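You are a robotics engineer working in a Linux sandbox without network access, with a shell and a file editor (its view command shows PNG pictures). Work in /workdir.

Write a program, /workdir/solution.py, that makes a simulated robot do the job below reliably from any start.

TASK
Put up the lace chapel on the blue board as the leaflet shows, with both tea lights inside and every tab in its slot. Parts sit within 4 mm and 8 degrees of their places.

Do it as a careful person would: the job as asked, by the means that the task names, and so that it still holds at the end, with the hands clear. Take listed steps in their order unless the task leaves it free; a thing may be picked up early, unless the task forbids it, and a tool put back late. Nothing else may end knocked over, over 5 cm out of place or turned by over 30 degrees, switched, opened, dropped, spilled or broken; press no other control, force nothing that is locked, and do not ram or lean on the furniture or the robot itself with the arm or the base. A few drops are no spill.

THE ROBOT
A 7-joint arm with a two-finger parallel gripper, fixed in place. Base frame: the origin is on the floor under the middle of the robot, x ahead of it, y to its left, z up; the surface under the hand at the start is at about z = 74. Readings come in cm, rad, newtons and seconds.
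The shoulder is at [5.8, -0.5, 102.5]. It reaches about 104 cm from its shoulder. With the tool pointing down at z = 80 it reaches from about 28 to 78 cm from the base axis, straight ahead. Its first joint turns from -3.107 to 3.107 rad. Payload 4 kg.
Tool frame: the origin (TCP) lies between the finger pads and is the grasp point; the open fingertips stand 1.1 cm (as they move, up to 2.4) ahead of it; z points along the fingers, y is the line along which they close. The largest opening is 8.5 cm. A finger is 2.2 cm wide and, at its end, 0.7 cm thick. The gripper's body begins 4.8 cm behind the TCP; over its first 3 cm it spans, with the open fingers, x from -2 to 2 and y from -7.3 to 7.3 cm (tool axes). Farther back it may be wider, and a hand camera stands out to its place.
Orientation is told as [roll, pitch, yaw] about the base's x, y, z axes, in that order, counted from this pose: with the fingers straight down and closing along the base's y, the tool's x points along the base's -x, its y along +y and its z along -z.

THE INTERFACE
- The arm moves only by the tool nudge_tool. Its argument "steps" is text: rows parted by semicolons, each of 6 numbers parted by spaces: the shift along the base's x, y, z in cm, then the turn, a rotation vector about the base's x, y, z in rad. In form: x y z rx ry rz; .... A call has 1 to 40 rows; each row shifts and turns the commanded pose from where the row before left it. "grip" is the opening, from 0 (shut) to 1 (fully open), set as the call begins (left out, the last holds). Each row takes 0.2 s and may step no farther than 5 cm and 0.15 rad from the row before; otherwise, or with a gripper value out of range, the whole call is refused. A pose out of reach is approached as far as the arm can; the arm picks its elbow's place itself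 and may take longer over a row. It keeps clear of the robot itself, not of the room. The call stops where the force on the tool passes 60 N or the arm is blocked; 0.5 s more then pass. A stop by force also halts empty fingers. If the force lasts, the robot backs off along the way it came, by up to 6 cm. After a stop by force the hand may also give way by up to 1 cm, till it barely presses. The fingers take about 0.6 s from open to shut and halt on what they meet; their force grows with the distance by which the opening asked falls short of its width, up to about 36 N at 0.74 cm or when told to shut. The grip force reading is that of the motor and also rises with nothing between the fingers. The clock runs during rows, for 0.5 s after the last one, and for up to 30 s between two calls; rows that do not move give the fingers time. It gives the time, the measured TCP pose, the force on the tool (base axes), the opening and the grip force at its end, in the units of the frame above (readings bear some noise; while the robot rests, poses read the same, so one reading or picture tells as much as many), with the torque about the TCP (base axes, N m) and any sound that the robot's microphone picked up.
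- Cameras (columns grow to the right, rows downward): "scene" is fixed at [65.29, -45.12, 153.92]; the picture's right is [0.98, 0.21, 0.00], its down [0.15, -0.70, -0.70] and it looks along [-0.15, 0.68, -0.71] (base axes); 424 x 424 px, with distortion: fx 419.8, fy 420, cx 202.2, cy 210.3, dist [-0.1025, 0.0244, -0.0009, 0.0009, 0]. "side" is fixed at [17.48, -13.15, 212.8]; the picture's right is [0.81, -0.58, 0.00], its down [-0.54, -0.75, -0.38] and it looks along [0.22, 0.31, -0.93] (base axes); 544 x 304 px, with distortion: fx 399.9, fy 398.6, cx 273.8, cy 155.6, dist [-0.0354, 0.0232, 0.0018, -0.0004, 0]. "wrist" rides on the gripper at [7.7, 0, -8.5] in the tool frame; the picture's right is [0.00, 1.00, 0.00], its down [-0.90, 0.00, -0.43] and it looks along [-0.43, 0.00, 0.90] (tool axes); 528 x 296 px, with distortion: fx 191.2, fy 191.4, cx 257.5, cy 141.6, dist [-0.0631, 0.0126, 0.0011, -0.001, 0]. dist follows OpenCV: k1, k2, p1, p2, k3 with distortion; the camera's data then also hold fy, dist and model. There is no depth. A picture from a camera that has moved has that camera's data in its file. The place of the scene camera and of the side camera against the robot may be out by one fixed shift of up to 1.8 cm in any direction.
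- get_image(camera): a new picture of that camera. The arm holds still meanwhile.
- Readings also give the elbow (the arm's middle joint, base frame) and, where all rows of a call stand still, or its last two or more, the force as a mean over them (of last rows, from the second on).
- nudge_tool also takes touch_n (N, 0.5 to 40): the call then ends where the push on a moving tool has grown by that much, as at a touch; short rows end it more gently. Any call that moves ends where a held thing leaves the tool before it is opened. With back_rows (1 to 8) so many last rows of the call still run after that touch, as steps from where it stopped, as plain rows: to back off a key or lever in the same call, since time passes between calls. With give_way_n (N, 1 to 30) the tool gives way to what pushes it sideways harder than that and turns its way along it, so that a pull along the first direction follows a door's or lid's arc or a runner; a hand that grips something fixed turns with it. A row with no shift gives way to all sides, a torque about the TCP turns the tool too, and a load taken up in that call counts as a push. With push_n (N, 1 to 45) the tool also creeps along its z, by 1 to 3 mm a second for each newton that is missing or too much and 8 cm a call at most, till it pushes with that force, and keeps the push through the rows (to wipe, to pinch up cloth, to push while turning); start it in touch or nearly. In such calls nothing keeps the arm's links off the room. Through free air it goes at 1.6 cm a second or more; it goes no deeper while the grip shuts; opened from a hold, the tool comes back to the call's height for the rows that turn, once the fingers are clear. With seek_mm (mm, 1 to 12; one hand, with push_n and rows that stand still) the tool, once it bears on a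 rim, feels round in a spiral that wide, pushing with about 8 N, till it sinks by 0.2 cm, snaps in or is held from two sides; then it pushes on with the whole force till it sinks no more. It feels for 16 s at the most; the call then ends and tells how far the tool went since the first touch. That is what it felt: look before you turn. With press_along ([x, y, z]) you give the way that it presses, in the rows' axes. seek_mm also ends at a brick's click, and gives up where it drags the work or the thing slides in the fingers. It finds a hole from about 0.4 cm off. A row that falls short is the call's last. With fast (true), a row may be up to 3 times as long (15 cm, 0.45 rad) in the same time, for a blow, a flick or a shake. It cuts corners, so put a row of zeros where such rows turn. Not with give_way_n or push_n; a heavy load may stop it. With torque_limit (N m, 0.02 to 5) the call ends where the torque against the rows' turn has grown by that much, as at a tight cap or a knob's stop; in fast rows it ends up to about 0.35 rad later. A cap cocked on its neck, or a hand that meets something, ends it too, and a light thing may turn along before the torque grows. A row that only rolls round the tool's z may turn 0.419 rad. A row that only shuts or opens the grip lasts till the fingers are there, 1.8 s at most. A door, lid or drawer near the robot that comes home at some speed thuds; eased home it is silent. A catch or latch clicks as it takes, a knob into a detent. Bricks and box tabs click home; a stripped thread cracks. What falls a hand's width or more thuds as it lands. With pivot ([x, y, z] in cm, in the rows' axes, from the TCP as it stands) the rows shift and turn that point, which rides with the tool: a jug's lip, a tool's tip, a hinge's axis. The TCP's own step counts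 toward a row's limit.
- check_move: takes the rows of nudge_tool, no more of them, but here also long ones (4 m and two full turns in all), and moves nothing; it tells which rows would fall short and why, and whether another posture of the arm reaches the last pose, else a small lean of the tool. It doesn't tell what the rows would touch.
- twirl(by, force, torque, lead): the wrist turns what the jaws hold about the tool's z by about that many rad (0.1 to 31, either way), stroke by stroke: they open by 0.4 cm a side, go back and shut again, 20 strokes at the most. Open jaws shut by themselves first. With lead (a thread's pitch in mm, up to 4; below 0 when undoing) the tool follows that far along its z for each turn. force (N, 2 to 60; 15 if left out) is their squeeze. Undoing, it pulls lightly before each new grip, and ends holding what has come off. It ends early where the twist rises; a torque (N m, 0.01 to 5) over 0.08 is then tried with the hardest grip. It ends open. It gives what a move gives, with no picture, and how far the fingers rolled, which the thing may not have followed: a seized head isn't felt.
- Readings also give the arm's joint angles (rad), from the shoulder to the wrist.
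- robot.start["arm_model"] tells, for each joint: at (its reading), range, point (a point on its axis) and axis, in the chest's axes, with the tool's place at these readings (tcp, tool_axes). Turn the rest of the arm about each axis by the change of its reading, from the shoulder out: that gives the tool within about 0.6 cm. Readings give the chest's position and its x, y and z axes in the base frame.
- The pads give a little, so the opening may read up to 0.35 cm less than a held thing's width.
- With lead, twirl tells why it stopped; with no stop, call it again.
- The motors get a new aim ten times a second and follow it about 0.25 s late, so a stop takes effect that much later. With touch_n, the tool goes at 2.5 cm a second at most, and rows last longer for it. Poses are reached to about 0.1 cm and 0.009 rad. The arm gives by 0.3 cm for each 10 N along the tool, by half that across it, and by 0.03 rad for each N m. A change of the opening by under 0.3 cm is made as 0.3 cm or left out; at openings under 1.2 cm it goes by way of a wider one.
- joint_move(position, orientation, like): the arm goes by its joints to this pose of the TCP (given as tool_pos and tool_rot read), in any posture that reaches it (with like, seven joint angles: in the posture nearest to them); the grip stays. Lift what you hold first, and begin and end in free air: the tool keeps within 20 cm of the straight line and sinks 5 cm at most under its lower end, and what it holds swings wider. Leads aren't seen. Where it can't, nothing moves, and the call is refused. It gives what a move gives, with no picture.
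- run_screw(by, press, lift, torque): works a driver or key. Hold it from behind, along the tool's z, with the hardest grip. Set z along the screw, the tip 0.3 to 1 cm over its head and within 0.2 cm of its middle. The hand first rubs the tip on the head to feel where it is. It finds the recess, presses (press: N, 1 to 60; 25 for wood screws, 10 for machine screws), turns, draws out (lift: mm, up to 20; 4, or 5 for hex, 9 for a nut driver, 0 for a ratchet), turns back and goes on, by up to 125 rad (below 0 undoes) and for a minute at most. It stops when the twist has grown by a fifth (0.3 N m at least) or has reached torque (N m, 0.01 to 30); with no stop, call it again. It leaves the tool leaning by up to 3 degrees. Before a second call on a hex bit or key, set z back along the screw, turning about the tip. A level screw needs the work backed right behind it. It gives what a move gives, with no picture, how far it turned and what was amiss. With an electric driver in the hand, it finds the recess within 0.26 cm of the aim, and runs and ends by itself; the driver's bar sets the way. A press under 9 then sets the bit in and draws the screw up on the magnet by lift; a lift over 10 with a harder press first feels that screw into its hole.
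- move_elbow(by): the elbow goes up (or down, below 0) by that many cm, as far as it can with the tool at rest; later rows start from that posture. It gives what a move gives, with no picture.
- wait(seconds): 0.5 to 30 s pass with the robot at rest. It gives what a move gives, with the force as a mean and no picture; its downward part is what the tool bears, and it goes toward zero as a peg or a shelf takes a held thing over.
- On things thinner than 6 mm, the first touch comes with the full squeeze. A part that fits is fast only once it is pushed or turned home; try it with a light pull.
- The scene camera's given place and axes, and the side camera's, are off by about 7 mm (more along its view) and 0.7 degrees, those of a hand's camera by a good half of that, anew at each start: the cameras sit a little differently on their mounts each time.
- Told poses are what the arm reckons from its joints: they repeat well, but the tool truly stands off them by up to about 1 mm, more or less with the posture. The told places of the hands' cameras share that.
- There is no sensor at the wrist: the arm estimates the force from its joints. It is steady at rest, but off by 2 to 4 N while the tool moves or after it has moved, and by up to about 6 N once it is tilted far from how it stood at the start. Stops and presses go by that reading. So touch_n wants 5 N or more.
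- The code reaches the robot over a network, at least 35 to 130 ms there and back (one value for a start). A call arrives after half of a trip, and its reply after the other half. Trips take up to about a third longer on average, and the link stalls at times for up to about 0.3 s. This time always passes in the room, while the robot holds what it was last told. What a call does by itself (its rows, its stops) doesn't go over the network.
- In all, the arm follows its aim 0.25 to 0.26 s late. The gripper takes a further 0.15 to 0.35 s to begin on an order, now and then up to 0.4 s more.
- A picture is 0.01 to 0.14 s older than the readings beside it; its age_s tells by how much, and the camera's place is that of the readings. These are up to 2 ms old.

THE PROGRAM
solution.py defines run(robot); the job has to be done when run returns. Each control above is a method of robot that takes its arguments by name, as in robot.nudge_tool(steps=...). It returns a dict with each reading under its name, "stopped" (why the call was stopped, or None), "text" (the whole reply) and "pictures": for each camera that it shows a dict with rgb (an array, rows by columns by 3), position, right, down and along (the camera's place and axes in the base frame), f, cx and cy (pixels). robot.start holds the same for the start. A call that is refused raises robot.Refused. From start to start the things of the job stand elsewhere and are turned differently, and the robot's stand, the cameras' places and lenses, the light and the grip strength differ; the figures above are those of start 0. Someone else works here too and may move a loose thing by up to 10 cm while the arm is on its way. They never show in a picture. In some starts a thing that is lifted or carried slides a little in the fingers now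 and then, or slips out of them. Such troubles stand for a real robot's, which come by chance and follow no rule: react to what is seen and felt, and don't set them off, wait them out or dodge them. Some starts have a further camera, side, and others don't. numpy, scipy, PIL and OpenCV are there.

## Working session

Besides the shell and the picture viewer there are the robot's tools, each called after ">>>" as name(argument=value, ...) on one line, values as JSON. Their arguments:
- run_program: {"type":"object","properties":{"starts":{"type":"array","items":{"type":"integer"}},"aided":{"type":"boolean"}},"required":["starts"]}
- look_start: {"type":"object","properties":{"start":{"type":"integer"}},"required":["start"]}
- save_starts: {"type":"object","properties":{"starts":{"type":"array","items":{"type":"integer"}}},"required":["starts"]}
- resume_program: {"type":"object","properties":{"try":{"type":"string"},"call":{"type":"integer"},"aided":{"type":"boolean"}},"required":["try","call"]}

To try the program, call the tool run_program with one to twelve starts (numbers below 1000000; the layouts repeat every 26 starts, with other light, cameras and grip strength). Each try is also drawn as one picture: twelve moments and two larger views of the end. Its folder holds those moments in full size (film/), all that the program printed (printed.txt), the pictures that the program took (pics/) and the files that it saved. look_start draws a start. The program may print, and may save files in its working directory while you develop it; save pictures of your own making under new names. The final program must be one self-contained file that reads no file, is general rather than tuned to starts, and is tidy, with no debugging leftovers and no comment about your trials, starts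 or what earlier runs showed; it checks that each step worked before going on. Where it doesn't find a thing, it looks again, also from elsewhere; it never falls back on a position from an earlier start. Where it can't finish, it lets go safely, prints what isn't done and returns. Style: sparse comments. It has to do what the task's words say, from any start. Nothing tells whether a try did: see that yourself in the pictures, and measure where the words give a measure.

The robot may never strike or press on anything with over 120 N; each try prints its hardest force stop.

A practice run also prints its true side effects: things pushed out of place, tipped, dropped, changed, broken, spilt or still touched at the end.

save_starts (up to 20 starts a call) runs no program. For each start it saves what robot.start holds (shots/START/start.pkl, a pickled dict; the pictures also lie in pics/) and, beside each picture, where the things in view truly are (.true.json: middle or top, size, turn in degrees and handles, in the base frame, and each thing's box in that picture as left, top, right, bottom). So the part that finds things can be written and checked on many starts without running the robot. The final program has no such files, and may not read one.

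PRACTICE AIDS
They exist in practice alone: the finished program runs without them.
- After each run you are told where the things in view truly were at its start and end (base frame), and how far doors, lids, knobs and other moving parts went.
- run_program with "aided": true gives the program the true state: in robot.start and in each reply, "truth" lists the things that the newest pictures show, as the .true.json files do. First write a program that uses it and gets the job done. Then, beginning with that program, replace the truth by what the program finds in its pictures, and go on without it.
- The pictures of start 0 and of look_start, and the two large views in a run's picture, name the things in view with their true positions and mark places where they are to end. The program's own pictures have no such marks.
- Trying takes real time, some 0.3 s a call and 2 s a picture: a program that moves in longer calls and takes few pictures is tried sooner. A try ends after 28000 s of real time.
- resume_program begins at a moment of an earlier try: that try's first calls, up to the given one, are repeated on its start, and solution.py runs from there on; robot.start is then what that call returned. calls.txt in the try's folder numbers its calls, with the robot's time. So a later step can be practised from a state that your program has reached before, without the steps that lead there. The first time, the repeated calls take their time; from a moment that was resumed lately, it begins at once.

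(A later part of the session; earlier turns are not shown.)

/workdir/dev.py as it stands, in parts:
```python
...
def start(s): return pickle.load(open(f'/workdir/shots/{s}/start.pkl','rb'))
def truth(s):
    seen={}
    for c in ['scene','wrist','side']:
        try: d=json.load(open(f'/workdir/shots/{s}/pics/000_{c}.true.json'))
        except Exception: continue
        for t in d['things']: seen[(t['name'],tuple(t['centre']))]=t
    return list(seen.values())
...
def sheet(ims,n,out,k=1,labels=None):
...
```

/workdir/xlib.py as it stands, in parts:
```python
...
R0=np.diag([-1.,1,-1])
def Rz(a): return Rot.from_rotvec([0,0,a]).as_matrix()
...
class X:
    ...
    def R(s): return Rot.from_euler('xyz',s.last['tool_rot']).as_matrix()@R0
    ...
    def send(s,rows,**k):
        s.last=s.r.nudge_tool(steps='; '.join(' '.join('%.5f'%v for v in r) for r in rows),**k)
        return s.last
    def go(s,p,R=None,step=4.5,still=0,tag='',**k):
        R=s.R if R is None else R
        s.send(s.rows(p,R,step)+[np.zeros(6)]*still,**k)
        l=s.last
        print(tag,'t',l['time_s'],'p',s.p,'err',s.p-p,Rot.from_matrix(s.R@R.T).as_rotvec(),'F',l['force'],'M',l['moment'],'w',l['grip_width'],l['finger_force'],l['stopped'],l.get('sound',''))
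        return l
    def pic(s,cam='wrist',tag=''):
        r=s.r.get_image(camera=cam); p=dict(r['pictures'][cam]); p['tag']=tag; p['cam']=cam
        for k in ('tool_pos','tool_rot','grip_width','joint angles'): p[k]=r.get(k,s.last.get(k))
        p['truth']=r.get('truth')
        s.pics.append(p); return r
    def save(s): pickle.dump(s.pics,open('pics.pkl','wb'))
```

>>> run_program(starts=[22], aided=true)

```text
start 22: the program ran to its end; ended at 17 s after 22 calls; force stops 0; side effects: none; picture: runs/004_start22/film.png
truly, at the start (base frame, cm): blue slotted board middle [47.7, -15.0, 75.1], turned -80.0 degrees; lace fence middle [31.9, 9.0, 76.8], turned -90.0 degrees; lace fence middle [35.7, 9.0, 76.8], turned -90.0 degrees; lace fence middle [39.5, 9.0, 76.8], turned -90.0 degrees; lace fence middle [43.3, 9.0, 76.8], turned -90.0 degrees; tall lace wall middle [47.2, 9.0, 81.1], turned -90.0 degrees; tall lace wall middle [51.0, 9.0, 81.1], turned -90.0 degrees; tall lace wall middle [54.8, 9.0, 81.1], turned -90.0 degrees; tall lace wall middle [58.6, 9.0, 81.1], turned -90.0 degrees; lace fir middle [35.9, -42.9, 79.2], turned -92.0 degrees; lace fir middle [39.7, -43.0, 79.2], turned -92.0 degrees; lace fir middle [43.5, -43.1, 79.2], turned -92.0 degrees; long lace wall middle [47.3, -43.3, 77.9], turned -92.0 degrees; long lace wall middle [51.1, -43.4, 77.9], turned -92.0 degrees; lace gable middle [54.9, -43.5, 79.9], turned -92.0 degrees; lace gable middle [58.7, -43.7, 79.9], turned -92.0 degrees
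truly, at the end (base frame, cm): blue slotted board middle [47.7, -15.0, 75.1], turned -80.0 degrees; lace fence middle [31.9, 9.0, 76.8], turned -90.0 degrees; lace fence middle [35.7, 9.0, 76.8], turned -90.0 degrees; lace fence middle [39.5, 9.0, 76.8], turned -90.0 degrees; lace fence middle [43.3, 9.0, 76.8], turned -90.0 degrees; tall lace wall middle [47.2, 9.0, 81.1], turned -90.0 degrees; tall lace wall middle [51.0, 9.0, 81.1], turned -90.0 degrees; tall lace wall middle [54.8, 9.0, 81.1], turned -90.0 degrees; tall lace wall middle [58.6, 9.0, 81.1], turned -90.0 degrees; lace fir middle [35.9, -42.9, 79.2], turned -92.0 degrees; lace fir middle [39.7, -43.0, 79.2], turned -92.0 degrees; lace fir middle [43.5, -43.1, 79.2], turned -92.0 degrees; long lace wall middle [47.3, -43.3, 77.9], turned -92.0 degrees; long lace wall middle [51.1, -43.4, 77.9], turned -92.0 degrees; lace gable middle [54.9, -43.5, 79.9], turned -92.0 degrees; lace gable middle [58.7, -43.7, 79.9], turned -92.0 degrees
e': [6.6, 0.2, 10.4], 'yaw': -92.0, 'tilt': 0, 'foot_top_z': [74.6, 85.1]}, {'name': 'lace gable', 'centre': [58.7, -43.7, 79.9], 'size': [6.6, 0.2, 10.4], 'yaw': -92.0, 'tilt': 0, 'foot_top_z': [74.6, 85.1]}]
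[-0.868 -0.099  0.487]
 t 1.2 p [ 48.99  -5.09 108.09] err [-0.01 -0.09  0.09] [ 0.004  0.    -0.   ] F [-1.3, -0.5, -0.8] M [0.25, -0.07, 0.0] w 8.53 0.1 None 
time_s: 1.2
tool_pos: [48.99, -5.09, 108.09]
tool_rot: [0.006, 0.002, 0.002]
force: [-1.3, -0.5, -0.8]
moment: [0.25, -0.07, 0.0]
grip_width: 8.53
finger_force: 0.1
joint angles: [-0.789, 0.487, -1.094, 1.374, 0.424, 1.534, 2.873]
elbow: [18.9, -14.18, 139.89]
joints allow a turn about the tool's z of: [6.283, -0.698]
chest position: [0.0, 0.01, 102.49]
chest axes: [[1.0, 0.0, 0.0], [0.0, 1.0, 0.0], [0.0, 0.0, 1.0]] dict_keys(['stopped', 'text', 'time_s', 'tool_pos', 'tool_rot', 'force', 'moment', 'grip_width', 'finger_force', 'joint angles', 'elbow', "joints allow a turn about the tool's z of", 'chest position', 'chest axes', 'truth', 'pictures'])
 t 3.0 p [ 62.54 -14.13 100.18] err [-0.065  0.016 -0.02 ] [-0.006  0.    -0.004] F [-0.5, 0.0, -1.3] M [-0.07, -0.2, -0.02] w 8.53 0.0 None 
dict_keys(['stopped', 'text', 'taken', 'truth', 'pictures']) taken
 t 4.7 p [ 73.68   2.6  100.53] err [ 0.088  0.001 -0.045] [ 0.002  0.001 -0.006] F [-1.0, -2.5, -1.8] M [0.2, -0.43, 0.08] w 8.53 0.1 None 
 t 6.0 p [ 74.66  -7.56 100.6 ] err [-0.082  0.091  0.05 ] [ 0.004 -0.001  0.007] F [-1.5, -1.5, -1.0] M [0.0, -0.33, 0.2] w 8.53 0.1 None 
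 t 7.4 p [ 75.96 -17.86 100.45] err [ 0.068  0.041 -0.075] [0.003 0.001 0.006] F [0.5, -0.3, -0.7] M [-0.14, -0.23, 0.03] w 8.53 0.0 None 
 t 9.5 p [ 76.64 -25.34 100.46] err [-0.402  2.811 -0.04 ] [-0.002 -0.    -0.011] F [-0.2, -0.6, -0.9] M [-0.32, -0.17, 0.17] w 8.53 0.0 None 
 t 10.8 p [ 70.99 -28.64  89.69] err [-0.004  0.057  0.068] [-0.007 -0.005  0.001] F [-0.6, -1.2, -1.2] M [0.1, -0.38, 0.1] w 8.53 0.0 None 
 t 12.1 p [ 69.77 -18.48  89.55] err [-0.074 -0.033 -0.097] [-0.002  0.004 -0.001] F [-0.7, -0.7, -1.2] M [-0.1, -0.47, 0.05] w 8.53 0.1 None 
 t 13.4 p [68.73 -8.18 89.74] err [0.036 0.017 0.068] [-0.     0.001 -0.001] F [0.0, -0.8, -1.1] M [0.1, -0.24, -0.05] w 8.53 0.1 None 
 t 14.7 p [64.07  1.68 91.67] err [-0.003  0.022  0.024] [ 0.002 -0.     0.002] F [-0.1, -1.4, -1.4] M [-0.04, -0.44, 0.16] w 8.53 0.1 None 
 t 16.6 p [ 44.94 -10.02 105.03] err [-0.06 -0.02  0.03] [ 0.007 -0.005  0.   ] F [-1.3, -0.5, 0.0] M [0.27, -0.16, 0.04] w 8.53 0.1 None
```

```bash
cd /workdir; ls -R runs/004_start22 | head -80; cat runs/004_start22/calls.txt | cut -c1-200| head; python3 -c "
from dev import *
P=pickle.load(open('runs/004_start22/pics.pkl','rb'))
print({k:v for k,v in P[1].items() if k not in('rgb','truth')})
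sheet([P[i]['rgb'][::-1,::-1][30:270,170:370] for i in (1,2,3,4,8,7,6,5)],4,'v/a.png',2.5)
sheet([P[0]['rgb'][::-1,::-1]],1,'v/b.png',3)
"
```

```text
runs/004_start22:
calls.txt
film
film.png
pics
pics.pkl
printed.txt
solution.py

runs/004_start22/film:
00_0s.png
01_0s.png
02_6s.png
03_6s.png
04_6s.png
05_12s.png
06_12s.png
07_17s.png
08_17s.png
09_17s.png
10_17s.png
11_17s.png

runs/004_start22/pics:
000_scene.json
000_scene.png
000_side.json
000_side.png
000_wrist.json
000_wrist.png
003_wrist.json
003_wrist.png
005_wrist.json
005_wrist.png
008_wrist.json
008_wrist.png
010_wrist.json
010_wrist.png
012_wrist.json
012_wrist.png
014_wrist.json
014_wrist.png
017_wrist.json
017_wrist.png
019_wrist.json
019_wrist.png
021_wrist.json
021_wrist.png
023_wrist.json
023_wrist.png
024_scene.json
024_scene.png
1 1.2 s nudge_tool
2 3.0 s nudge_tool
3 3.1 s get_image
4 4.7 s nudge_tool
5 4.8 s get_image
6 6.0 s nudge_tool
7 6.2 s get_image
8 7.4 s nudge_tool
9 7.5 s get_image
10 9.5 s nudge_tool
{'position': array([ 62.61,   1.38, 102.98]), 'right': array([-0.1112,  0.9938,  0.0035]), 'down': array([0.4838, 0.0509, 0.8737]), 'along': array([ 0.8681,  0.0988, -0.4864]), 'f': 191.2, 'cx': 257.5, 'cy': 141.6, 'fy': 191.4, 'dist': array([-0.0631,  0.0126,  0.0011, -0.001 ,  0.    ]), 'model': 'radial', 'age_s': 0.056, 'tag': '', 'cam': 'wrist', 'tool_pos': [73.68, 2.6, 100.53], 'tool_rot': [0.002, -0.618, 0.106], 'grip_width': 8.53, 'joint angles': [-0.555, 0.775, -1.072, 1.443, 1.047, 0.792, 2.505]}
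```

View /workdir/v/a.png

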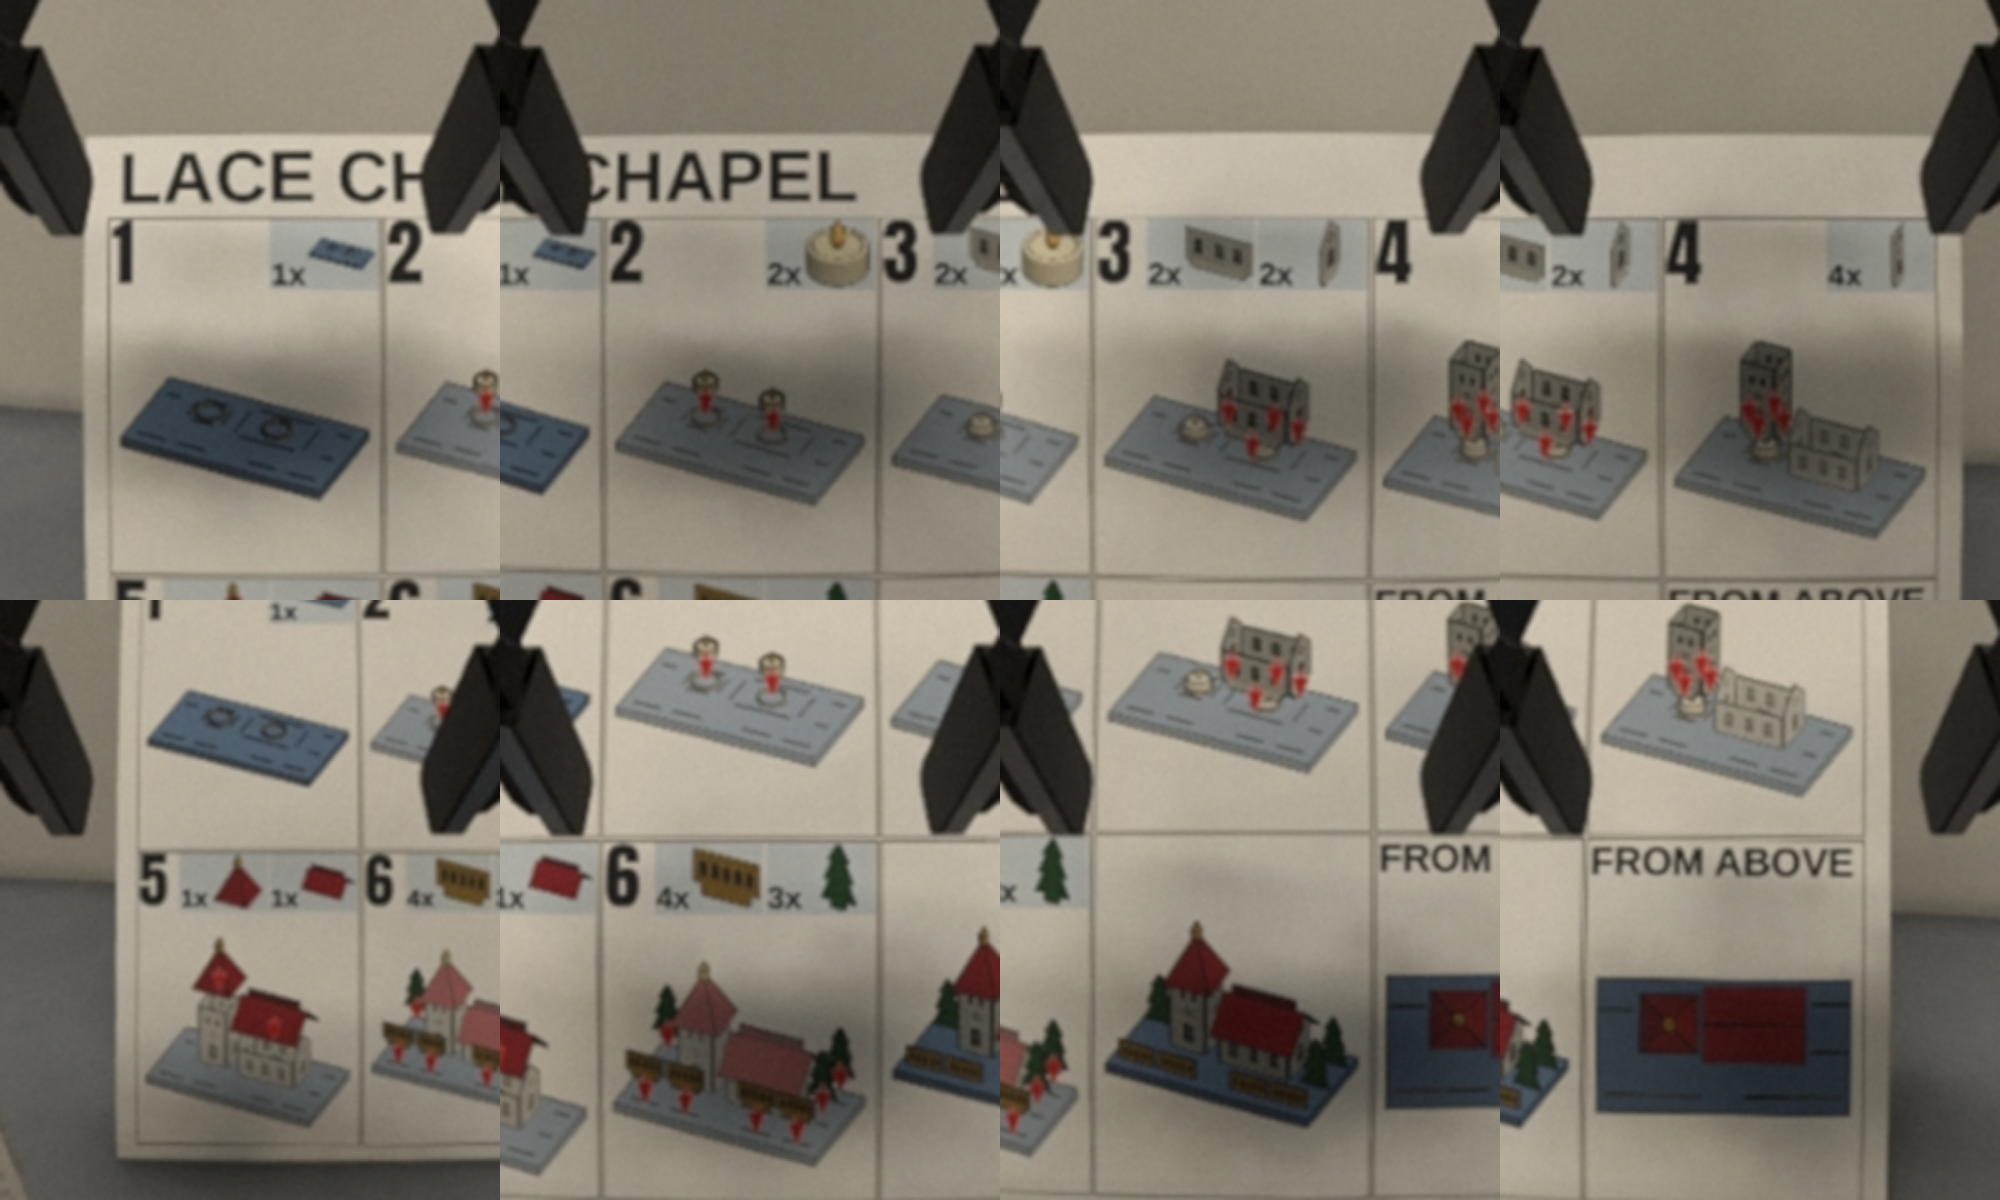

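View /workdir/runs/004_start22/film.png

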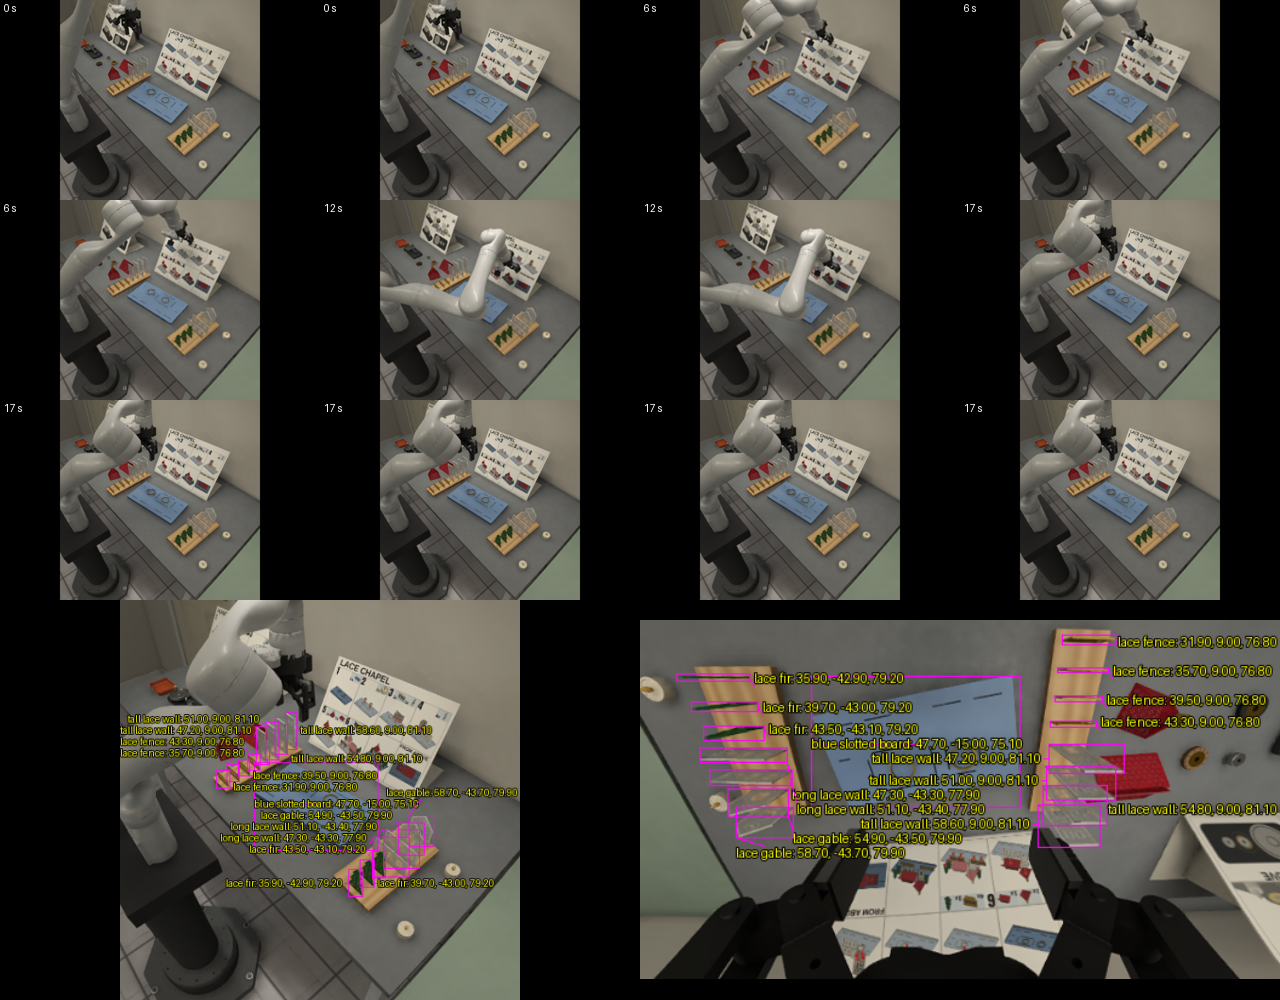

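```bash
cd /workdir; python3 -c "
from dev import *
for s in (1,7,13,22): print(start(s)['arm_model']); print(start(s)['pictures']['scene']['position'],start(s)['pictures']['scene']['along'])
for t in truth(7): print(t)
for s in range(26):
    d=start(s); o=[]
    for c in ('wrist','scene'):
        g=cv2.cvtColor(d['pictures'][c]['rgb'],cv2.COLOR_RGB2GRAY).astype(float)
        o.append((round(np.percentile(np.abs(cv2.Sobel(g,-1,1,0)),99.8)/np.percentile(g,99),2),round(np.percentile(g,99)),round(float(np.median(np.abs(cv2.Laplacian(g,-1)))),1)))
    p=d['pictures']['wrist']
    from scipy.spatial.transform import Rotation as R
    Rt=R.from_euler('xyz',d['tool_rot']).as_matrix()@np.diag([-1,1,-1])
    print(s,[tuple(map(float,a)) for a in o],np.round(Rt.T@(p['position']-d['tool_pos']),2),np.round(Rt.T@p['along'],4),p['f'],p['fy'],p['cx'],p['cy'],p['dist'],d['chest position'])
"
```

```text
{'at': [-0.89745, 0.32446, 0.02077, 1.63956, -0.00716, 1.17792, -2.22111], 'range': [[-3.05433, 3.05433], [-2.19911, 2.19911], [-3.05433, 3.05433], [0.03491, 2.53073], [-3.05433, 3.05433], [-2.04204, 2.04204], [-3.05433, 3.05433]], 'point': [[6.0, 0.0, -12.84], [5.58, -0.33, 0.0], [9.26, -5.97, 19.94], [13.95, -10.83, 39.88], [26.12, -25.76, 31.89], [32.07, -33.53, 27.83], [32.08, -33.52, 11.09]], 'axis': [[0.0, 0.0, 1.0], [0.7817, 0.6236, 0.0], [-0.1988, 0.2492, -0.9478], [0.7938, 0.6081, -0.0066], [-0.5597, 0.7348, 0.3831], [0.7955, 0.606, 0.0], [0.0002, -0.0002, 1.0]], 'slides': [False, False, False, False, False, False, False], 'tcp': [32.07, -33.51, -3.12], 'tool_axes': [[-1.0, -0.0007, 0.0002], [-0.0006, 1.0, 0.0002], [-0.0002, 0.0002, -1.0]]}
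[ 30.45  51.4  151.28] [ 0.1476 -0.6791 -0.719 ]
{'at': [1.24477, 0.36373, 0.01274, 1.5893, -0.00454, 1.18857, 1.91044], 'range': [[-3.05433, 3.05433], [-2.19911, 2.19911], [-3.05433, 3.05433], [0.03491, 2.53073], [-3.05433, 3.05433], [-2.04204, 2.04204], [-3.05433, 3.05433]], 'point': [[6.0, 0.0, -12.84], [6.51, -0.17, 0.0], [9.51, 6.71, 19.66], [11.31, 14.02, 39.32], [17.15, 32.46, 31.54], [20.41, 41.73, 27.59], [20.4, 41.74, 10.85]], 'axis': [[0.0, 0.0, 1.0], [-0.9473, 0.3204, 0.0], [-0.114, -0.337, -0.9346], [-0.9434, 0.3316, -0.0045], [-0.3092, -0.8748, 0.373], [-0.9429, 0.3332, -0.0003], [-0.0003, 0.0001, 1.0]], 'slides': [False, False, False, False, False, False, False], 'tcp': [20.4, 41.74, -3.36], 'tool_axes': [[-1.0, 0.0, -0.0003], [0.0, 1.0, -0.0001], [0.0003, -0.0001, -1.0]]}
[ 56.21 -29.16 164.26] [-0.1104  0.5529 -0.8259]
{'at': [0.11013, 0.42726, 0.76829, 1.42471, -0.29601, 1.40621, -2.48011], 'range': [[-3.05433, 3.05433], [-2.19911, 2.19911], [-3.05433, 3.05433], [0.03491, 2.53073], [-3.05433, 3.05433], [-2.04204, 2.04204], [-3.05433, 3.05433]], 'point': [[6.0, 0.0, -12.84], [6.06, -0.53, 0.0], [14.79, -0.21, 19.15], [23.81, 1.25, 38.11], [40.4, -10.87, 34.54], [48.66, -17.27, 32.82], [48.69, -17.28, 16.08]], 'axis': [[0.0, 0.0, 1.0], [-0.1099, 0.9939, 0.0], [-0.4119, -0.0456, -0.9101], [0.5496, 0.7842, -0.288], [-0.779, 0.6056, 0.1624], [0.6137, 0.7895, -0.0001], [-0.0011, 0.001, 1.0]], 'slides': [False, False, False, False, False, False, False], 'tcp': [48.71, -17.29, 1.87], 'tool_axes': [[-1.0, -0.0007, -0.0011], [-0.0007, 1.0, -0.001], [0.0011, -0.001, -1.0]]}
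[ 11.97  70.29 182.68] [ 0.2486 -0.579  -0.7765]
{'at': [-0.51033, 0.49602, -1.0725, 1.39138, 0.4304, 1.5057, 2.60578], 'range': [[-3.05433, 3.05433], [-2.19911, 2.19911], [-3.05433, 3.05433], [0.03491, 2.53073], [-3.05433, 3.05433], [-2.04204, 2.04204], [-3.05433, 3.05433]], 'point': [[6.0, 0.0, -12.84], [5.74, -0.47, 0.0], [14.16, -5.92, 18.5], [22.62, -10.3, 37.27], [40.2, 0.85, 36.15], [49.27, 6.28, 35.44], [49.22, 6.31, 18.69]], 'axis': [[0.0, 0.0, 1.0], [0.4885, 0.8726, 0.0], [-0.4153, 0.2325, -0.8795], [-0.4407, 0.7944, 0.4181], [-0.8571, -0.5107, 0.0668], [-0.5117, 0.8591, 0.002], [0.0025, -0.0009, 1.0]], 'slides': [False, False, False, False, False, False, False], 'tcp': [49.19, 6.32, 4.49], 'tool_axes': [[-1.0, -0.0014, 0.0025], [-0.0014, 1.0, 0.0009], [-0.0025, 0.0009, -1.0]]}
[  1.28 -68.53 152.42] [ 0.4549  0.5189 -0.7238]
{'name': 'blue slotted board', 'centre': [45.7, 26.4, 75.1], 'size': [32.0, 17.0, 2.2], 'yaw': -40.0, 'tilt': 0, 'foot_top_z': [74.0, 76.2], 'box': [210, 122, 316, 200]}
{'name': 'lace fence', 'centre': [18.8, 32.9, 76.8], 'size': [5.8, 0.2, 4.2], 'yaw': -45.0, 'tilt': 0, 'foot_top_z': [74.6, 78.9], 'box': [337, 145, 355, 154]}
{'name': 'lace fence', 'centre': [21.4, 35.6, 76.8], 'size': [5.8, 0.2, 4.2], 'yaw': -45.0, 'tilt': 0, 'foot_top_z': [74.6, 78.9], 'box': [333, 156, 351, 165]}
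{'name': 'lace fence', 'centre': [24.1, 38.3, 76.8], 'size': [5.8, 0.2, 4.2], 'yaw': -45.0, 'tilt': 0, 'foot_top_z': [74.6, 78.9], 'box': [329, 166, 347, 175]}
{'name': 'lace fence', 'centre': [26.8, 41.0, 76.8], 'size': [5.8, 0.2, 4.2], 'yaw': -45.0, 'tilt': 0, 'foot_top_z': [74.6, 78.9], 'box': [325, 176, 342, 185]}
{'name': 'tall lace wall', 'centre': [29.5, 43.8, 81.1], 'size': [5.0, 0.2, 13.0], 'yaw': -45.0, 'tilt': 1, 'foot_top_z': [74.7, 87.6], 'box': [321, 186, 342, 195]}
{'name': 'tall lace wall', 'centre': [32.2, 46.5, 81.1], 'size': [5.0, 0.2, 13.0], 'yaw': -45.0, 'tilt': 1, 'foot_top_z': [74.7, 87.6], 'box': [316, 197, 337, 206]}
{'name': 'tall lace wall', 'centre': [34.9, 49.2, 81.1], 'size': [5.0, 0.2, 13.0], 'yaw': -45.0, 'tilt': 1, 'foot_top_z': [74.7, 87.6], 'box': [312, 210, 333, 217]}
{'name': 'tall lace wall', 'centre': [37.5, 51.9, 81.1], 'size': [5.0, 0.2, 13.0], 'yaw': -45.0, 'tilt': 1, 'foot_top_z': [74.7, 87.6], 'box': [308, 220, 328, 229]}
{'name': 'lace fir', 'centre': [58.0, 2.8, 79.2], 'size': [4.6, 0.2, 9.2], 'yaw': -53.0, 'tilt': 0, 'foot_top_z': [74.6, 83.8], 'box': [200, 101, 212, 114]}
{'name': 'lace fir', 'centre': [61.1, 5.1, 79.2], 'size': [4.6, 0.2, 9.2], 'yaw': -53.0, 'tilt': 0, 'foot_top_z': [74.6, 83.8], 'box': [193, 111, 206, 122]}
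{'name': 'lace fir', 'centre': [64.1, 7.4, 79.2], 'size': [4.6, 0.2, 9.2], 'yaw': -53.0, 'tilt': 0, 'foot_top_z': [74.6, 83.8], 'box': [186, 120, 200, 132]}
{'name': 'long lace wall', 'centre': [67.2, 9.6, 77.9], 'size': [10.4, 0.2, 6.6], 'yaw': -53.0, 'tilt': 0, 'foot_top_z': [74.6, 81.2], 'box': [170, 124, 200, 145]}
{'name': 'long lace wall', 'centre': [70.2, 11.9, 77.9], 'size': [10.4, 0.2, 6.6], 'yaw': -53.0, 'tilt': 0, 'foot_top_z': [74.6, 81.2], 'box': [163, 134, 193, 154]}
{'name': 'lace gable', 'centre': [73.3, 14.2, 79.9], 'size': [6.6, 0.2, 10.4], 'yaw': -53.0, 'tilt': 0, 'foot_top_z': [74.6, 85.1], 'box': [160, 146, 182, 161]}
{'name': 'lace gable', 'centre': [76.3, 16.4, 79.9], 'size': [6.6, 0.2, 10.4], 'yaw': -53.0, 'tilt': 0, 'foot_top_z': [74.6, 85.1], 'box': [153, 156, 175, 170]}
0 [(2.11, 192.0, 5.0), (1.76, 201.0, 3.0)] [ 7.67 -0.13 -8.42] [-4.304e-01  2.000e-04  9.026e-01] 191.2 191.4 257.5 141.6 [-0.0631  0.0126  0.0011 -0.001   0.    ] [-0.0, -0.0, 102.49]
1 [(1.73, 202.0, 3.0), (2.43, 205.0, 6.0)] [ 7.63 -0.09 -8.43] [-4.315e-01  6.000e-04  9.021e-01] 191.2 191.4 257.5 141.6 [-0.0631  0.0126  0.0011 -0.001   0.    ] [-0.0, 0.01, 102.48]
2 [(1.76, 196.0, 2.0), (2.18, 198.0, 3.0)] [ 7.6  -0.11 -8.44] [-0.4304 -0.0017  0.9027] 191.2 191.4 257.5 141.6 [-0.0631  0.0126  0.0011 -0.001   0.    ] [0.02, 0.01, 102.48]
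3 [(1.95, 184.0, 2.0), (2.41, 198.0, 6.0)] [ 7.62 -0.11 -8.42] [-0.4303  0.0012  0.9026] 191.2 191.4 257.5 141.6 [-0.0631  0.0126  0.0011 -0.001   0.    ] [-0.02, -0.0, 102.47]
4 [(2.16, 177.0, 5.0), (2.04, 225.0, 2.0)] [ 7.61 -0.08 -8.41] [-4.297e-01 -7.000e-04  9.030e-01] 191.2 191.4 257.5 141.6 [-0.0631  0.0126  0.0011 -0.001   0.    ] [0.01, 0.0, 102.46]
5 [(1.69, 209.0, 5.0), (1.75, 203.0, 3.0)] [ 7.66 -0.13 -8.42] [-0.4303 -0.001   0.9026] 191.2 191.4 257.5 141.6 [-0.0631  0.0126  0.0011 -0.001   0.    ] [-0.01, 0.04, 102.48]
6 [(1.59, 210.0, 3.0), (1.98, 194.0, 3.0)] [ 7.63 -0.09 -8.44] [-4.319e-01  4.000e-04  9.020e-01] 191.2 191.4 257.5 141.6 [-0.0631  0.0126  0.0011 -0.001   0.    ] [-0.01, -0.0, 102.47]
7 [(1.8, 230.0, 4.0), (2.02, 182.0, 4.0)] [ 7.63 -0.11 -8.42] [-0.4312 -0.0012  0.9023] 191.2 191.4 257.5 141.6 [-0.0631  0.0126  0.0011 -0.001   0.    ] [-0.01, -0.0, 102.48]
8 [(1.94, 220.0, 4.0), (2.13, 196.0, 5.0)] [ 7.63 -0.1  -8.42] [-0.4307  0.      0.9025] 191.2 191.4 257.5 141.6 [-0.0631  0.0126  0.0011 -0.001   0.    ] [0.01, -0.02, 102.47]
9 [(1.97, 211.0, 2.0), (2.04, 183.0, 5.0)] [ 7.64 -0.1  -8.43] [-4.302e-01  4.000e-04  9.028e-01] 191.2 191.4 257.5 141.6 [-0.0631  0.0126  0.0011 -0.001   0.    ] [0.01, 0.01, 102.47]
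10 [(1.95, 194.0, 3.0), (1.88, 170.0, 6.0)] [ 7.63 -0.11 -8.42] [-4.307e-01 -4.000e-04  9.025e-01] 191.2 191.4 257.5 141.6 [-0.0631  0.0126  0.0011 -0.001   0.    ] [-0.02, -0.01, 102.51]
11 [(1.8, 186.0, 5.0), (2.18, 203.0, 5.0)] [ 7.67 -0.12 -8.42] [-0.4311  0.0015  0.9023] 191.2 191.4 257.5 141.6 [-0.0631  0.0126  0.0011 -0.001   0.    ] [0.01, -0.0, 102.47]
12 [(2.13, 182.0, 3.0), (1.97, 163.0, 3.0)] [ 7.63 -0.11 -8.43] [-4.297e-01 -3.000e-04  9.030e-01] 191.2 191.4 257.5 141.6 [-0.0631  0.0126  0.0011 -0.001   0.    ] [0.01, 0.0, 102.48]
13 [(2.06, 189.0, 5.0), (1.93, 184.0, 5.0)] [ 7.6  -0.09 -8.42] [-4.301e-01  6.000e-04  9.028e-01] 191.2 191.4 257.5 141.6 [-0.0631  0.0126  0.0011 -0.001   0.    ] [-0.02, -0.01, 102.47]
14 [(2.11, 184.0, 3.0), (2.33, 185.0, 3.0)] [ 7.64 -0.11 -8.4 ] [-4.307e-01 -8.000e-04  9.024e-01] 191.2 191.4 257.5 141.6 [-0.0631  0.0126  0.0011 -0.001   0.    ] [0.01, 0.02, 102.46]
15 [(2.12, 236.0, 3.0), (1.75, 195.0, 2.0)] [ 7.65 -0.13 -8.4 ] [-0.43    0.0018  0.9029] 191.2 191.4 257.5 141.6 [-0.0631  0.0126  0.0011 -0.001   0.    ] [0.0, 0.01, 102.48]
16 [(1.77, 242.0, 4.0), (2.38, 185.0, 3.0)] [ 7.64 -0.1  -8.43] [-4.300e-01  5.000e-04  9.028e-01] 191.2 191.4 257.5 141.6 [-0.0631  0.0126  0.0011 -0.001   0.    ] [0.0, -0.01, 102.47]
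17 [(1.73, 237.0, 3.0), (2.38, 213.0, 3.0)] [ 7.63 -0.12 -8.4 ] [-4.310e-01 -3.000e-04  9.023e-01] 191.2 191.4 257.5 141.6 [-0.0631  0.0126  0.0011 -0.001   0.    ] [0.0, -0.02, 102.48]
18 [(1.83, 249.0, 3.0), (2.15, 226.0, 4.0)] [ 7.65 -0.13 -8.41] [-4.316e-01 -4.000e-04  9.021e-01] 191.2 191.4 257.5 141.6 [-0.0631  0.0126  0.0011 -0.001   0.    ] [0.0, 0.01, 102.48]
19 [(2.28, 214.0, 2.0), (1.85, 209.0, 4.0)] [ 7.58 -0.1  -8.29] [-4.294e-01 -9.000e-04  9.032e-01] 191.2 191.4 257.5 141.6 [-0.0631  0.0126  0.0011 -0.001   0.    ] [0.0, 0.01, 102.47]
20 [(1.72, 225.0, 4.0), (2.33, 193.0, 3.0)] [ 7.67 -0.12 -8.45] [-4.299e-01  4.000e-04  9.029e-01] 191.2 191.4 257.5 141.6 [-0.0631  0.0126  0.0011 -0.001   0.    ] [-0.0, -0.0, 102.5]
21 [(2.13, 202.0, 2.0), (1.96, 212.0, 3.0)] [ 7.62 -0.12 -8.41] [-0.4323  0.      0.9018] 191.2 191.4 257.5 141.6 [-0.0631  0.0126  0.0011 -0.001   0.    ] [0.0, 0.01, 102.5]
22 [(1.78, 213.0, 3.0), (2.49, 184.0, 4.0)] [ 7.65 -0.1  -8.43] [-0.4289 -0.0018  0.9033] 191.2 191.4 257.5 141.6 [-0.0631  0.0126  0.0011 -0.001   0.    ] [0.0, 0.01, 102.49]
23 [(2.14, 216.0, 4.0), (2.28, 194.0, 4.0)] [ 7.67 -0.13 -8.43] [-4.308e-01  1.000e-04  9.025e-01] 191.2 191.4 257.5 141.6 [-0.0631  0.0126  0.0011 -0.001   0.    ] [-0.0, 0.01, 102.48]
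24 [(2.04, 160.0, 3.0), (2.02, 204.0, 4.0)] [ 7.64 -0.1  -8.42] [-4.302e-01 -6.000e-04  9.028e-01] 191.2 191.4 257.5 141.6 [-0.0631  0.0126  0.0011 -0.001   0.    ] [-0.01, 0.01, 102.47]
25 [(1.91, 197.0, 5.0), (2.22, 223.0, 3.0)] [ 7.62 -0.11 -8.44] [-0.4285  0.0011  0.9036] 191.2 191.4 257.5 141.6 [-0.0631  0.0126  0.0011 -0.001   0.    ] [-0.01, -0.0, 102.49]
```

```bash
cd /workdir; python3 -c "
from dev import *
from scipy.spatial.transform import Rotation as R
np.set_printoptions(precision=4,suppress=True,linewidth=200)
for s in range(12):
    d=start(s); p=d['pictures']['wrist']; m=d['arm_model']
    Rt=np.array(m['tool_axes']).T; t=np.array(m['tcp'])+[0,0,102.48]
    print(s,np.round(Rt.T@(p['position']-t),3),np.round(Rt.T@p['along'],4),Rt.T@p['right'], t-d['tool_pos'])
# zero configuration
for s in (1,7,13):
    m=start(s)['arm_model']; P=np.array(m['point']+[m['tcp']]); A=np.array(m['axis']+m['tool_axes'])
    for i in range(7):
        Q=R.from_rotvec(-A[i]/np.linalg.norm(A[i])*m['at'][i]).as_matrix()
        P[i+1:]=(P[i+1:]-P[i])@Q.T+P[i]; A[i+1:]=A[i+1:]@Q.T
    print(P,A)
"
```

```text
0 [ 7.658 -0.114 -8.432] [-0.4295 -0.0003  0.9031] [0.0002 1.     0.0004] [ 0.   -0.01  0.  ]
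1 [ 7.632 -0.104 -8.408] [-0.4317  0.0011  0.902 ] [ 0.0012  1.     -0.0005] [0.   0.   0.02]
2 [ 7.633 -0.103 -8.437] [-0.4308 -0.0015  0.9025] [-0.0013  1.      0.001 ] [ 0.03 -0.01  0.  ]
3 [ 7.633 -0.11  -8.416] [-0.4296  0.0003  0.9029] [ 0.0003  1.     -0.0002] [0.02 0.01 0.01]
4 [ 7.628 -0.076 -8.411] [-0.4302 -0.0007  0.9027] [-0.0013  1.      0.0001] [ 0.01 -0.01 -0.01]
5 [ 7.638 -0.104 -8.422] [-0.4294 -0.0008  0.9031] [-0.0008  1.      0.0006] [-0.01 -0.02  0.01]
6 [ 7.633 -0.104 -8.446] [-0.4312  0.0006  0.9023] [ 0.0007  1.     -0.0003] [0.01 0.01 0.  ]
7 [ 7.617 -0.111 -8.432] [-0.4309 -0.0011  0.9024] [-0.0011  1.      0.0007] [-0.01  0.   -0.01]
8 [ 7.613 -0.107 -8.416] [-0.4306  0.0011  0.9025] [ 0.0021  1.     -0.0002] [-0.02 -0.01  0.  ]
9 [ 7.638 -0.097 -8.43 ] [-0.4297  0.0009  0.903 ] [-0.001   1.     -0.0015] [ 0.   -0.01  0.  ]
10 [ 7.641 -0.109 -8.419] [-0.4308  0.0004  0.9025] [-0.0002  1.     -0.0005] [ 0.01 -0.01  0.  ]
11 [ 7.646 -0.107 -8.424] [-0.4306  0.0011  0.9025] [ 0.0001  1.     -0.0011] [-0.02 -0.01  0.  ]
[[  6.       0.     -12.84  ]
 [  5.9961  -0.5341   0.    ]
 [  5.9933  -1.1746  21.0368]
 [  5.9964  -0.5389  42.0799]
 [  5.9972   0.0952  62.9234]
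 [  5.9982   0.12    73.5187]
 [  5.9955   0.1344  90.2586]
 [  5.9885   0.127  104.4687]] [[ 0.      0.      1.    ]
 [-0.      1.      0.    ]
 [ 0.     -0.     -1.    ]
 [-0.      1.      0.    ]
 [-0.      0.     -1.    ]
 [-0.      1.     -0.    ]
 [-0.      0.     -1.    ]
 [-1.     -0.      0.    ]
 [ 0.0001 -1.     -0.    ]
 [ 0.     -0.      1.    ]]
[[  6.       0.     -12.84  ]
 [  6.0023  -0.5376  -0.    ]
 [  5.9972  -1.1751  21.0343]
 [  6.0054  -0.538   42.0768]
 [  6.0108   0.102   62.9157]
 [  6.0108   0.1181  73.5064]
 [  6.0051   0.1358  90.2464]
 [  6.0011   0.1342 104.4564]] [[ 0.      0.      1.    ]
 [ 0.0001  1.      0.    ]
 [ 0.      0.     -1.    ]
 [ 0.0001  1.      0.    ]
 [-0.     -0.     -1.    ]
 [ 0.0001  1.      0.    ]
 [-0.      0.     -1.    ]
 [-1.      0.0001  0.    ]
 [-0.0001 -1.     -0.    ]
 [ 0.     -0.      1.    ]]
[[  6.       0.     -12.84  ]
 [  6.0014  -0.5334  -0.    ]
 [  5.9951  -1.1748  21.0387]
 [  5.9994  -0.5325  42.0758]
 [  6.0027   0.1096  62.9194]
 [  6.0044   0.1267  73.5093]
 [  6.0016   0.1398  90.2493]
 [  6.0078   0.1361 104.4593]] [[ 0.      0.      1.    ]
 [ 0.      1.      0.    ]
 [-0.     -0.0001 -1.    ]
 [ 0.0001  1.     -0.    ]
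 [-0.0001 -0.     -1.    ]
 [-0.      1.     -0.0001]
 [-0.0001 -0.     -1.    ]
 [-1.     -0.      0.0001]
 [ 0.     -1.      0.    ]
 [ 0.0001  0.      1.    ]]
```

```bash
cd /workdir; cat >> xlib.py <<'E'
def wrap(a): return (a+np.pi)%(2*np.pi)-np.pi
def down(yaw): return Rz(yaw)@R0
def azim(p): return np.arctan2(p[1],p[0]-6)
def posture(p,yaw):
    r=np.hypot(p[0]-6,p[1]); h=p[2]+30.95-102.48; d=min(np.hypot(r,h),73.4); a,b=42.08,31.43
    q4=np.pi-np.arccos((a*a+b*b-d*d)/(2*a*b)); q2=np.arctan2(r,h)-np.arccos((a*a+d*d-b*b)/(2*a*d))
    return [azim(p),q2,0,q4,0,np.pi-q2-q4,wrap(yaw-azim(p)-np.pi)]
def jmove(x,p,yaw):
    q=posture(p,yaw)
    x.last=x.r.joint_move(position=[float(v) for v in p],orientation=[0,0,float(wrap(yaw))],like=[float(v) for v in q])
    print('jm',np.array(q),x.last['joint angles'],x.last['time_s'],x.last['stopped'])
def turn_to(x,p,yaw,**k):
    y0=x.last['tool_rot'][2]; q7=x.last['joint angles'][6]
    dy=wrap(yaw-azim(p)-np.pi)-wrap(y0-azim(x.p)-np.pi)+azim(p)-azim(x.p)
    if abs(dy)>2.5: x.go((x.p+np.array(p))/2,down(y0+dy/2))
    x.go(p,down(yaw),**k); print('   q',x.last['joint angles'])
E
cat > body.py <<'E'
def run(robot):
    import time
    x=X(robot)
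    x.go(x.p+[0,0,8])
    B=np.array([45.7,26.4,76.0])
    turn_to(x,[52,-8,122],np.pi); x.pic('scene','hand')
    x.go(x.p,grip=0.25,still=3); x.pic('scene','hand');x.pic('wrist','fingers')
    x.go(x.p,grip=0.0,still=3); x.pic('scene','hand');x.pic('wrist','fingers')
    turn_to(x,[52,-8,122],np.pi/2); x.pic('scene','hand')
    for yaw in np.radians([80,125,170,215,260,305,350]):
        for h in (92,83):
            R=down(yaw); 
            p=B+[0,0,h-76]+R[:,0]*(h-76)*0.15
            turn_to(x,p,yaw,grip=1); x.pic('wrist','board')
    turn_to(x,B+[0,0,10],np.radians(215),grip=0)
    p=B+[0,0,10]; R=down(np.radians(215))
    for i in range(5):
        x.go(p,R,tag='corr')
    x.pic('wrist','m')
    for i in range(3):
        x.send([np.zeros(6)]); print('zero',x.p,x.last['tool_rot'],x.last['force'])
    x.pic('wrist','m')
    for i in range(3):
        x.last=robot.wait(seconds=.5); print('wait',x.p,x.last['tool_rot'],x.last['force'])
    x.pic('wrist','m')
    for d in ([.03,0,0,0,0,0],[0,.03,0,0,0,0],[0,0,-.2,0,0,0],[0,0,0,.002,0,0],[0,0,1,0,0,0]):
        for i in range(8):
            x.send([np.array(d)]); print(d,x.p,x.last['tool_rot'],x.last['force'],x.last['moment'],x.last['joint angles'])
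    x.save()
E
cat xlib.py body.py > solution.py
```

```text
(no output)
```

>>> run_program(starts=[7], aided=true)

```text
start 7: the program ran to its end; ended at 80 s after 95 calls; force stops 0; side effects: none; picture: runs/005_start7/film.png
truly, at the start (base frame, cm): blue slotted board middle [45.7, 26.4, 75.1], turned -40.0 degrees; lace fence middle [18.8, 32.9, 76.8], turned -45.0 degrees; lace fence middle [21.4, 35.6, 76.8], turned -45.0 degrees; lace fence middle [24.1, 38.3, 76.8], turned -45.0 degrees; lace fence middle [26.8, 41.0, 76.8], turned -45.0 degrees; tall lace wall middle [29.5, 43.8, 81.1], turned -45.0 degrees; tall lace wall middle [32.2, 46.5, 81.1], turned -45.0 degrees; tall lace wall middle [34.9, 49.2, 81.1], turned -45.0 degrees; tall lace wall middle [37.5, 51.9, 81.1], turned -45.0 degrees; lace fir middle [58.0, 2.8, 79.2], turned -53.0 degrees; lace fir middle [61.1, 5.1, 79.2], turned -53.0 degrees; lace fir middle [64.1, 7.4, 79.2], turned -53.0 degrees; long lace wall middle [67.2, 9.6, 77.9], turned -53.0 degrees; long lace wall middle [70.2, 11.9, 77.9], turned -53.0 degrees; lace gable middle [73.3, 14.2, 79.9], turned -53.0 degrees; lace gable middle [76.3, 16.4, 79.9], turned -53.0 degrees
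truly, at the end (base frame, cm): blue slotted board middle [45.7, 26.4, 75.1], turned -40.0 degrees; lace fence middle [18.8, 32.9, 76.8], turned -45.0 degrees; lace fence middle [21.4, 35.6, 76.8], turned -45.0 degrees; lace fence middle [24.1, 38.3, 76.8], turned -45.0 degrees; lace fence middle [26.8, 41.0, 76.8], turned -45.0 degrees; tall lace wall middle [29.5, 43.8, 81.1], turned -45.0 degrees; tall lace wall middle [32.2, 46.5, 81.1], turned -45.0 degrees; tall lace wall middle [34.9, 49.2, 81.1], turned -45.0 degrees; tall lace wall middle [37.5, 51.9, 81.1], turned -45.0 degrees; lace fir middle [58.0, 2.8, 79.2], turned -53.0 degrees; lace fir middle [61.1, 5.1, 79.2], turned -53.0 degrees; lace fir middle [64.1, 7.4, 79.2], turned -53.0 degrees; long lace wall middle [67.2, 9.6, 77.9], turned -53.0 degrees; long lace wall middle [70.2, 11.9, 77.9], turned -53.0 degrees; lace gable middle [73.3, 14.2, 79.9], turned -53.0 degrees; lace gable middle [76.3, 16.4, 79.9], turned -53.0 degrees
681, -0.209, 0.857, 0.209]
[0, 0, 0, 0.002, 0, 0] [45.94 26.63 84.37] [-0.003, -0.007, -2.531] [-1.8, -1.2, -0.7] [0.13, -0.28, 0.04] [0.752, 0.639, 0.26, 1.681, -0.209, 0.857, 0.209]
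[0, 0, 0, 0.002, 0, 0] [45.94 26.63 84.37] [-0.003, -0.007, -2.531] [-1.8, -1.1, -0.6] [0.12, -0.3, 0.04] [0.752, 0.639, 0.26, 1.681, -0.209, 0.857, 0.209]
[0, 0, 0, 0.002, 0, 0] [45.94 26.63 84.37] [-0.003, -0.007, -2.531] [-1.8, -1.2, -0.7] [0.15, -0.29, 0.05] [0.752, 0.639, 0.26, 1.681, -0.209, 0.857, 0.209]
[0, 0, 0, 0.002, 0, 0] [45.94 26.63 84.37] [-0.003, -0.007, -2.531] [-1.9, -1.1, -0.6] [0.12, -0.3, 0.03] [0.752, 0.639, 0.26, 1.681, -0.209, 0.857, 0.209]
[0, 0, 0, 0.002, 0, 0] [45.94 26.63 84.37] [-0.003, -0.007, -2.531] [-1.8, -1.2, -0.5] [0.13, -0.28, 0.05] [0.752, 0.639, 0.26, 1.681, -0.209, 0.857, 0.209]
[0, 0, 0, 0.002, 0, 0] [45.94 26.62 84.44] [-0.007, 0.002, -2.531] [-2.1, -1.3, -1.3] [0.05, -0.25, 0.1] [0.749, 0.634, 0.258, 1.689, -0.213, 0.846, 0.213]
[0, 0, 0, 0.002, 0, 0] [45.93 26.62 84.42] [-0.007, 0.0, -2.531] [-2.1, -1.3, -1.3] [0.06, -0.25, 0.08] [0.749, 0.634, 0.258, 1.688, -0.213, 0.846, 0.213]
[0, 0, 0, 0.002, 0, 0] [45.94 26.62 84.42] [-0.007, 0.002, -2.531] [-2.1, -1.4, -1.2] [0.06, -0.25, 0.07] [0.749, 0.634, 0.258, 1.688, -0.213, 0.846, 0.213]
[0, 0, 1, 0, 0, 0] [45.91 26.63 85.36] [-0.007, 0.002, -2.531] [-2.7, 0.1, -1.8] [-0.06, -0.35, -0.2] [0.752, 0.618, 0.262, 1.681, -0.206, 0.869, 0.208]
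[0, 0, 1, 0, 0, 0] [45.87 26.61 86.38] [-0.007, 0.002, -2.531] [-2.4, -0.5, -1.8] [-0.08, -0.24, 0.0] [0.754, 0.6, 0.264, 1.67, -0.199, 0.895, 0.202]
[0, 0, 1, 0, 0, 0] [45.84 26.61 87.42] [-0.007, 0.002, -2.531] [-2.8, 0.2, -2.4] [-0.09, -0.49, -0.07] [0.756, 0.585, 0.267, 1.66, -0.192, 0.922, 0.197]
[0, 0, 1, 0, 0, 0] [45.87 26.59 88.37] [-0.007, 0.002, -2.531] [-2.8, -0.7, -0.9] [-0.08, -0.47, -0.08] [0.757, 0.572, 0.269, 1.646, -0.187, 0.948, 0.19]
[0, 0, 1, 0, 0, 0] [45.93 26.62 89.42] [-0.007, 0.002, -2.531] [-2.4, -0.5, -2.2] [-0.05, -0.38, -0.17] [0.759, 0.557, 0.271, 1.632, -0.18, 0.974, 0.187]
[0, 0, 1, 0, 0, 0] [45.87 26.69 90.39] [-0.007, 0.002, -2.531] [-2.9, -1.6, -0.8] [0.14, -0.43, -0.13] [0.761, 0.545, 0.272, 1.618, -0.175, 1.0, 0.18]
[0, 0, 1, 0, 0, 0] [45.88 26.67 91.4 ] [-0.007, 0.002, -2.531] [-2.0, -0.8, -1.5] [0.08, -0.24, -0.13] [0.763, 0.532, 0.274, 1.602, -0.169, 1.028, 0.175]
[0, 0, 1, 0, 0, 0] [45.86 26.66 92.36] [-0.007, 0.002, -2.531] [-2.1, -1.5, -1.8] [0.25, -0.35, -0.13] [0.763, 0.518, 0.276, 1.59, -0.164, 1.054, 0.169]
```

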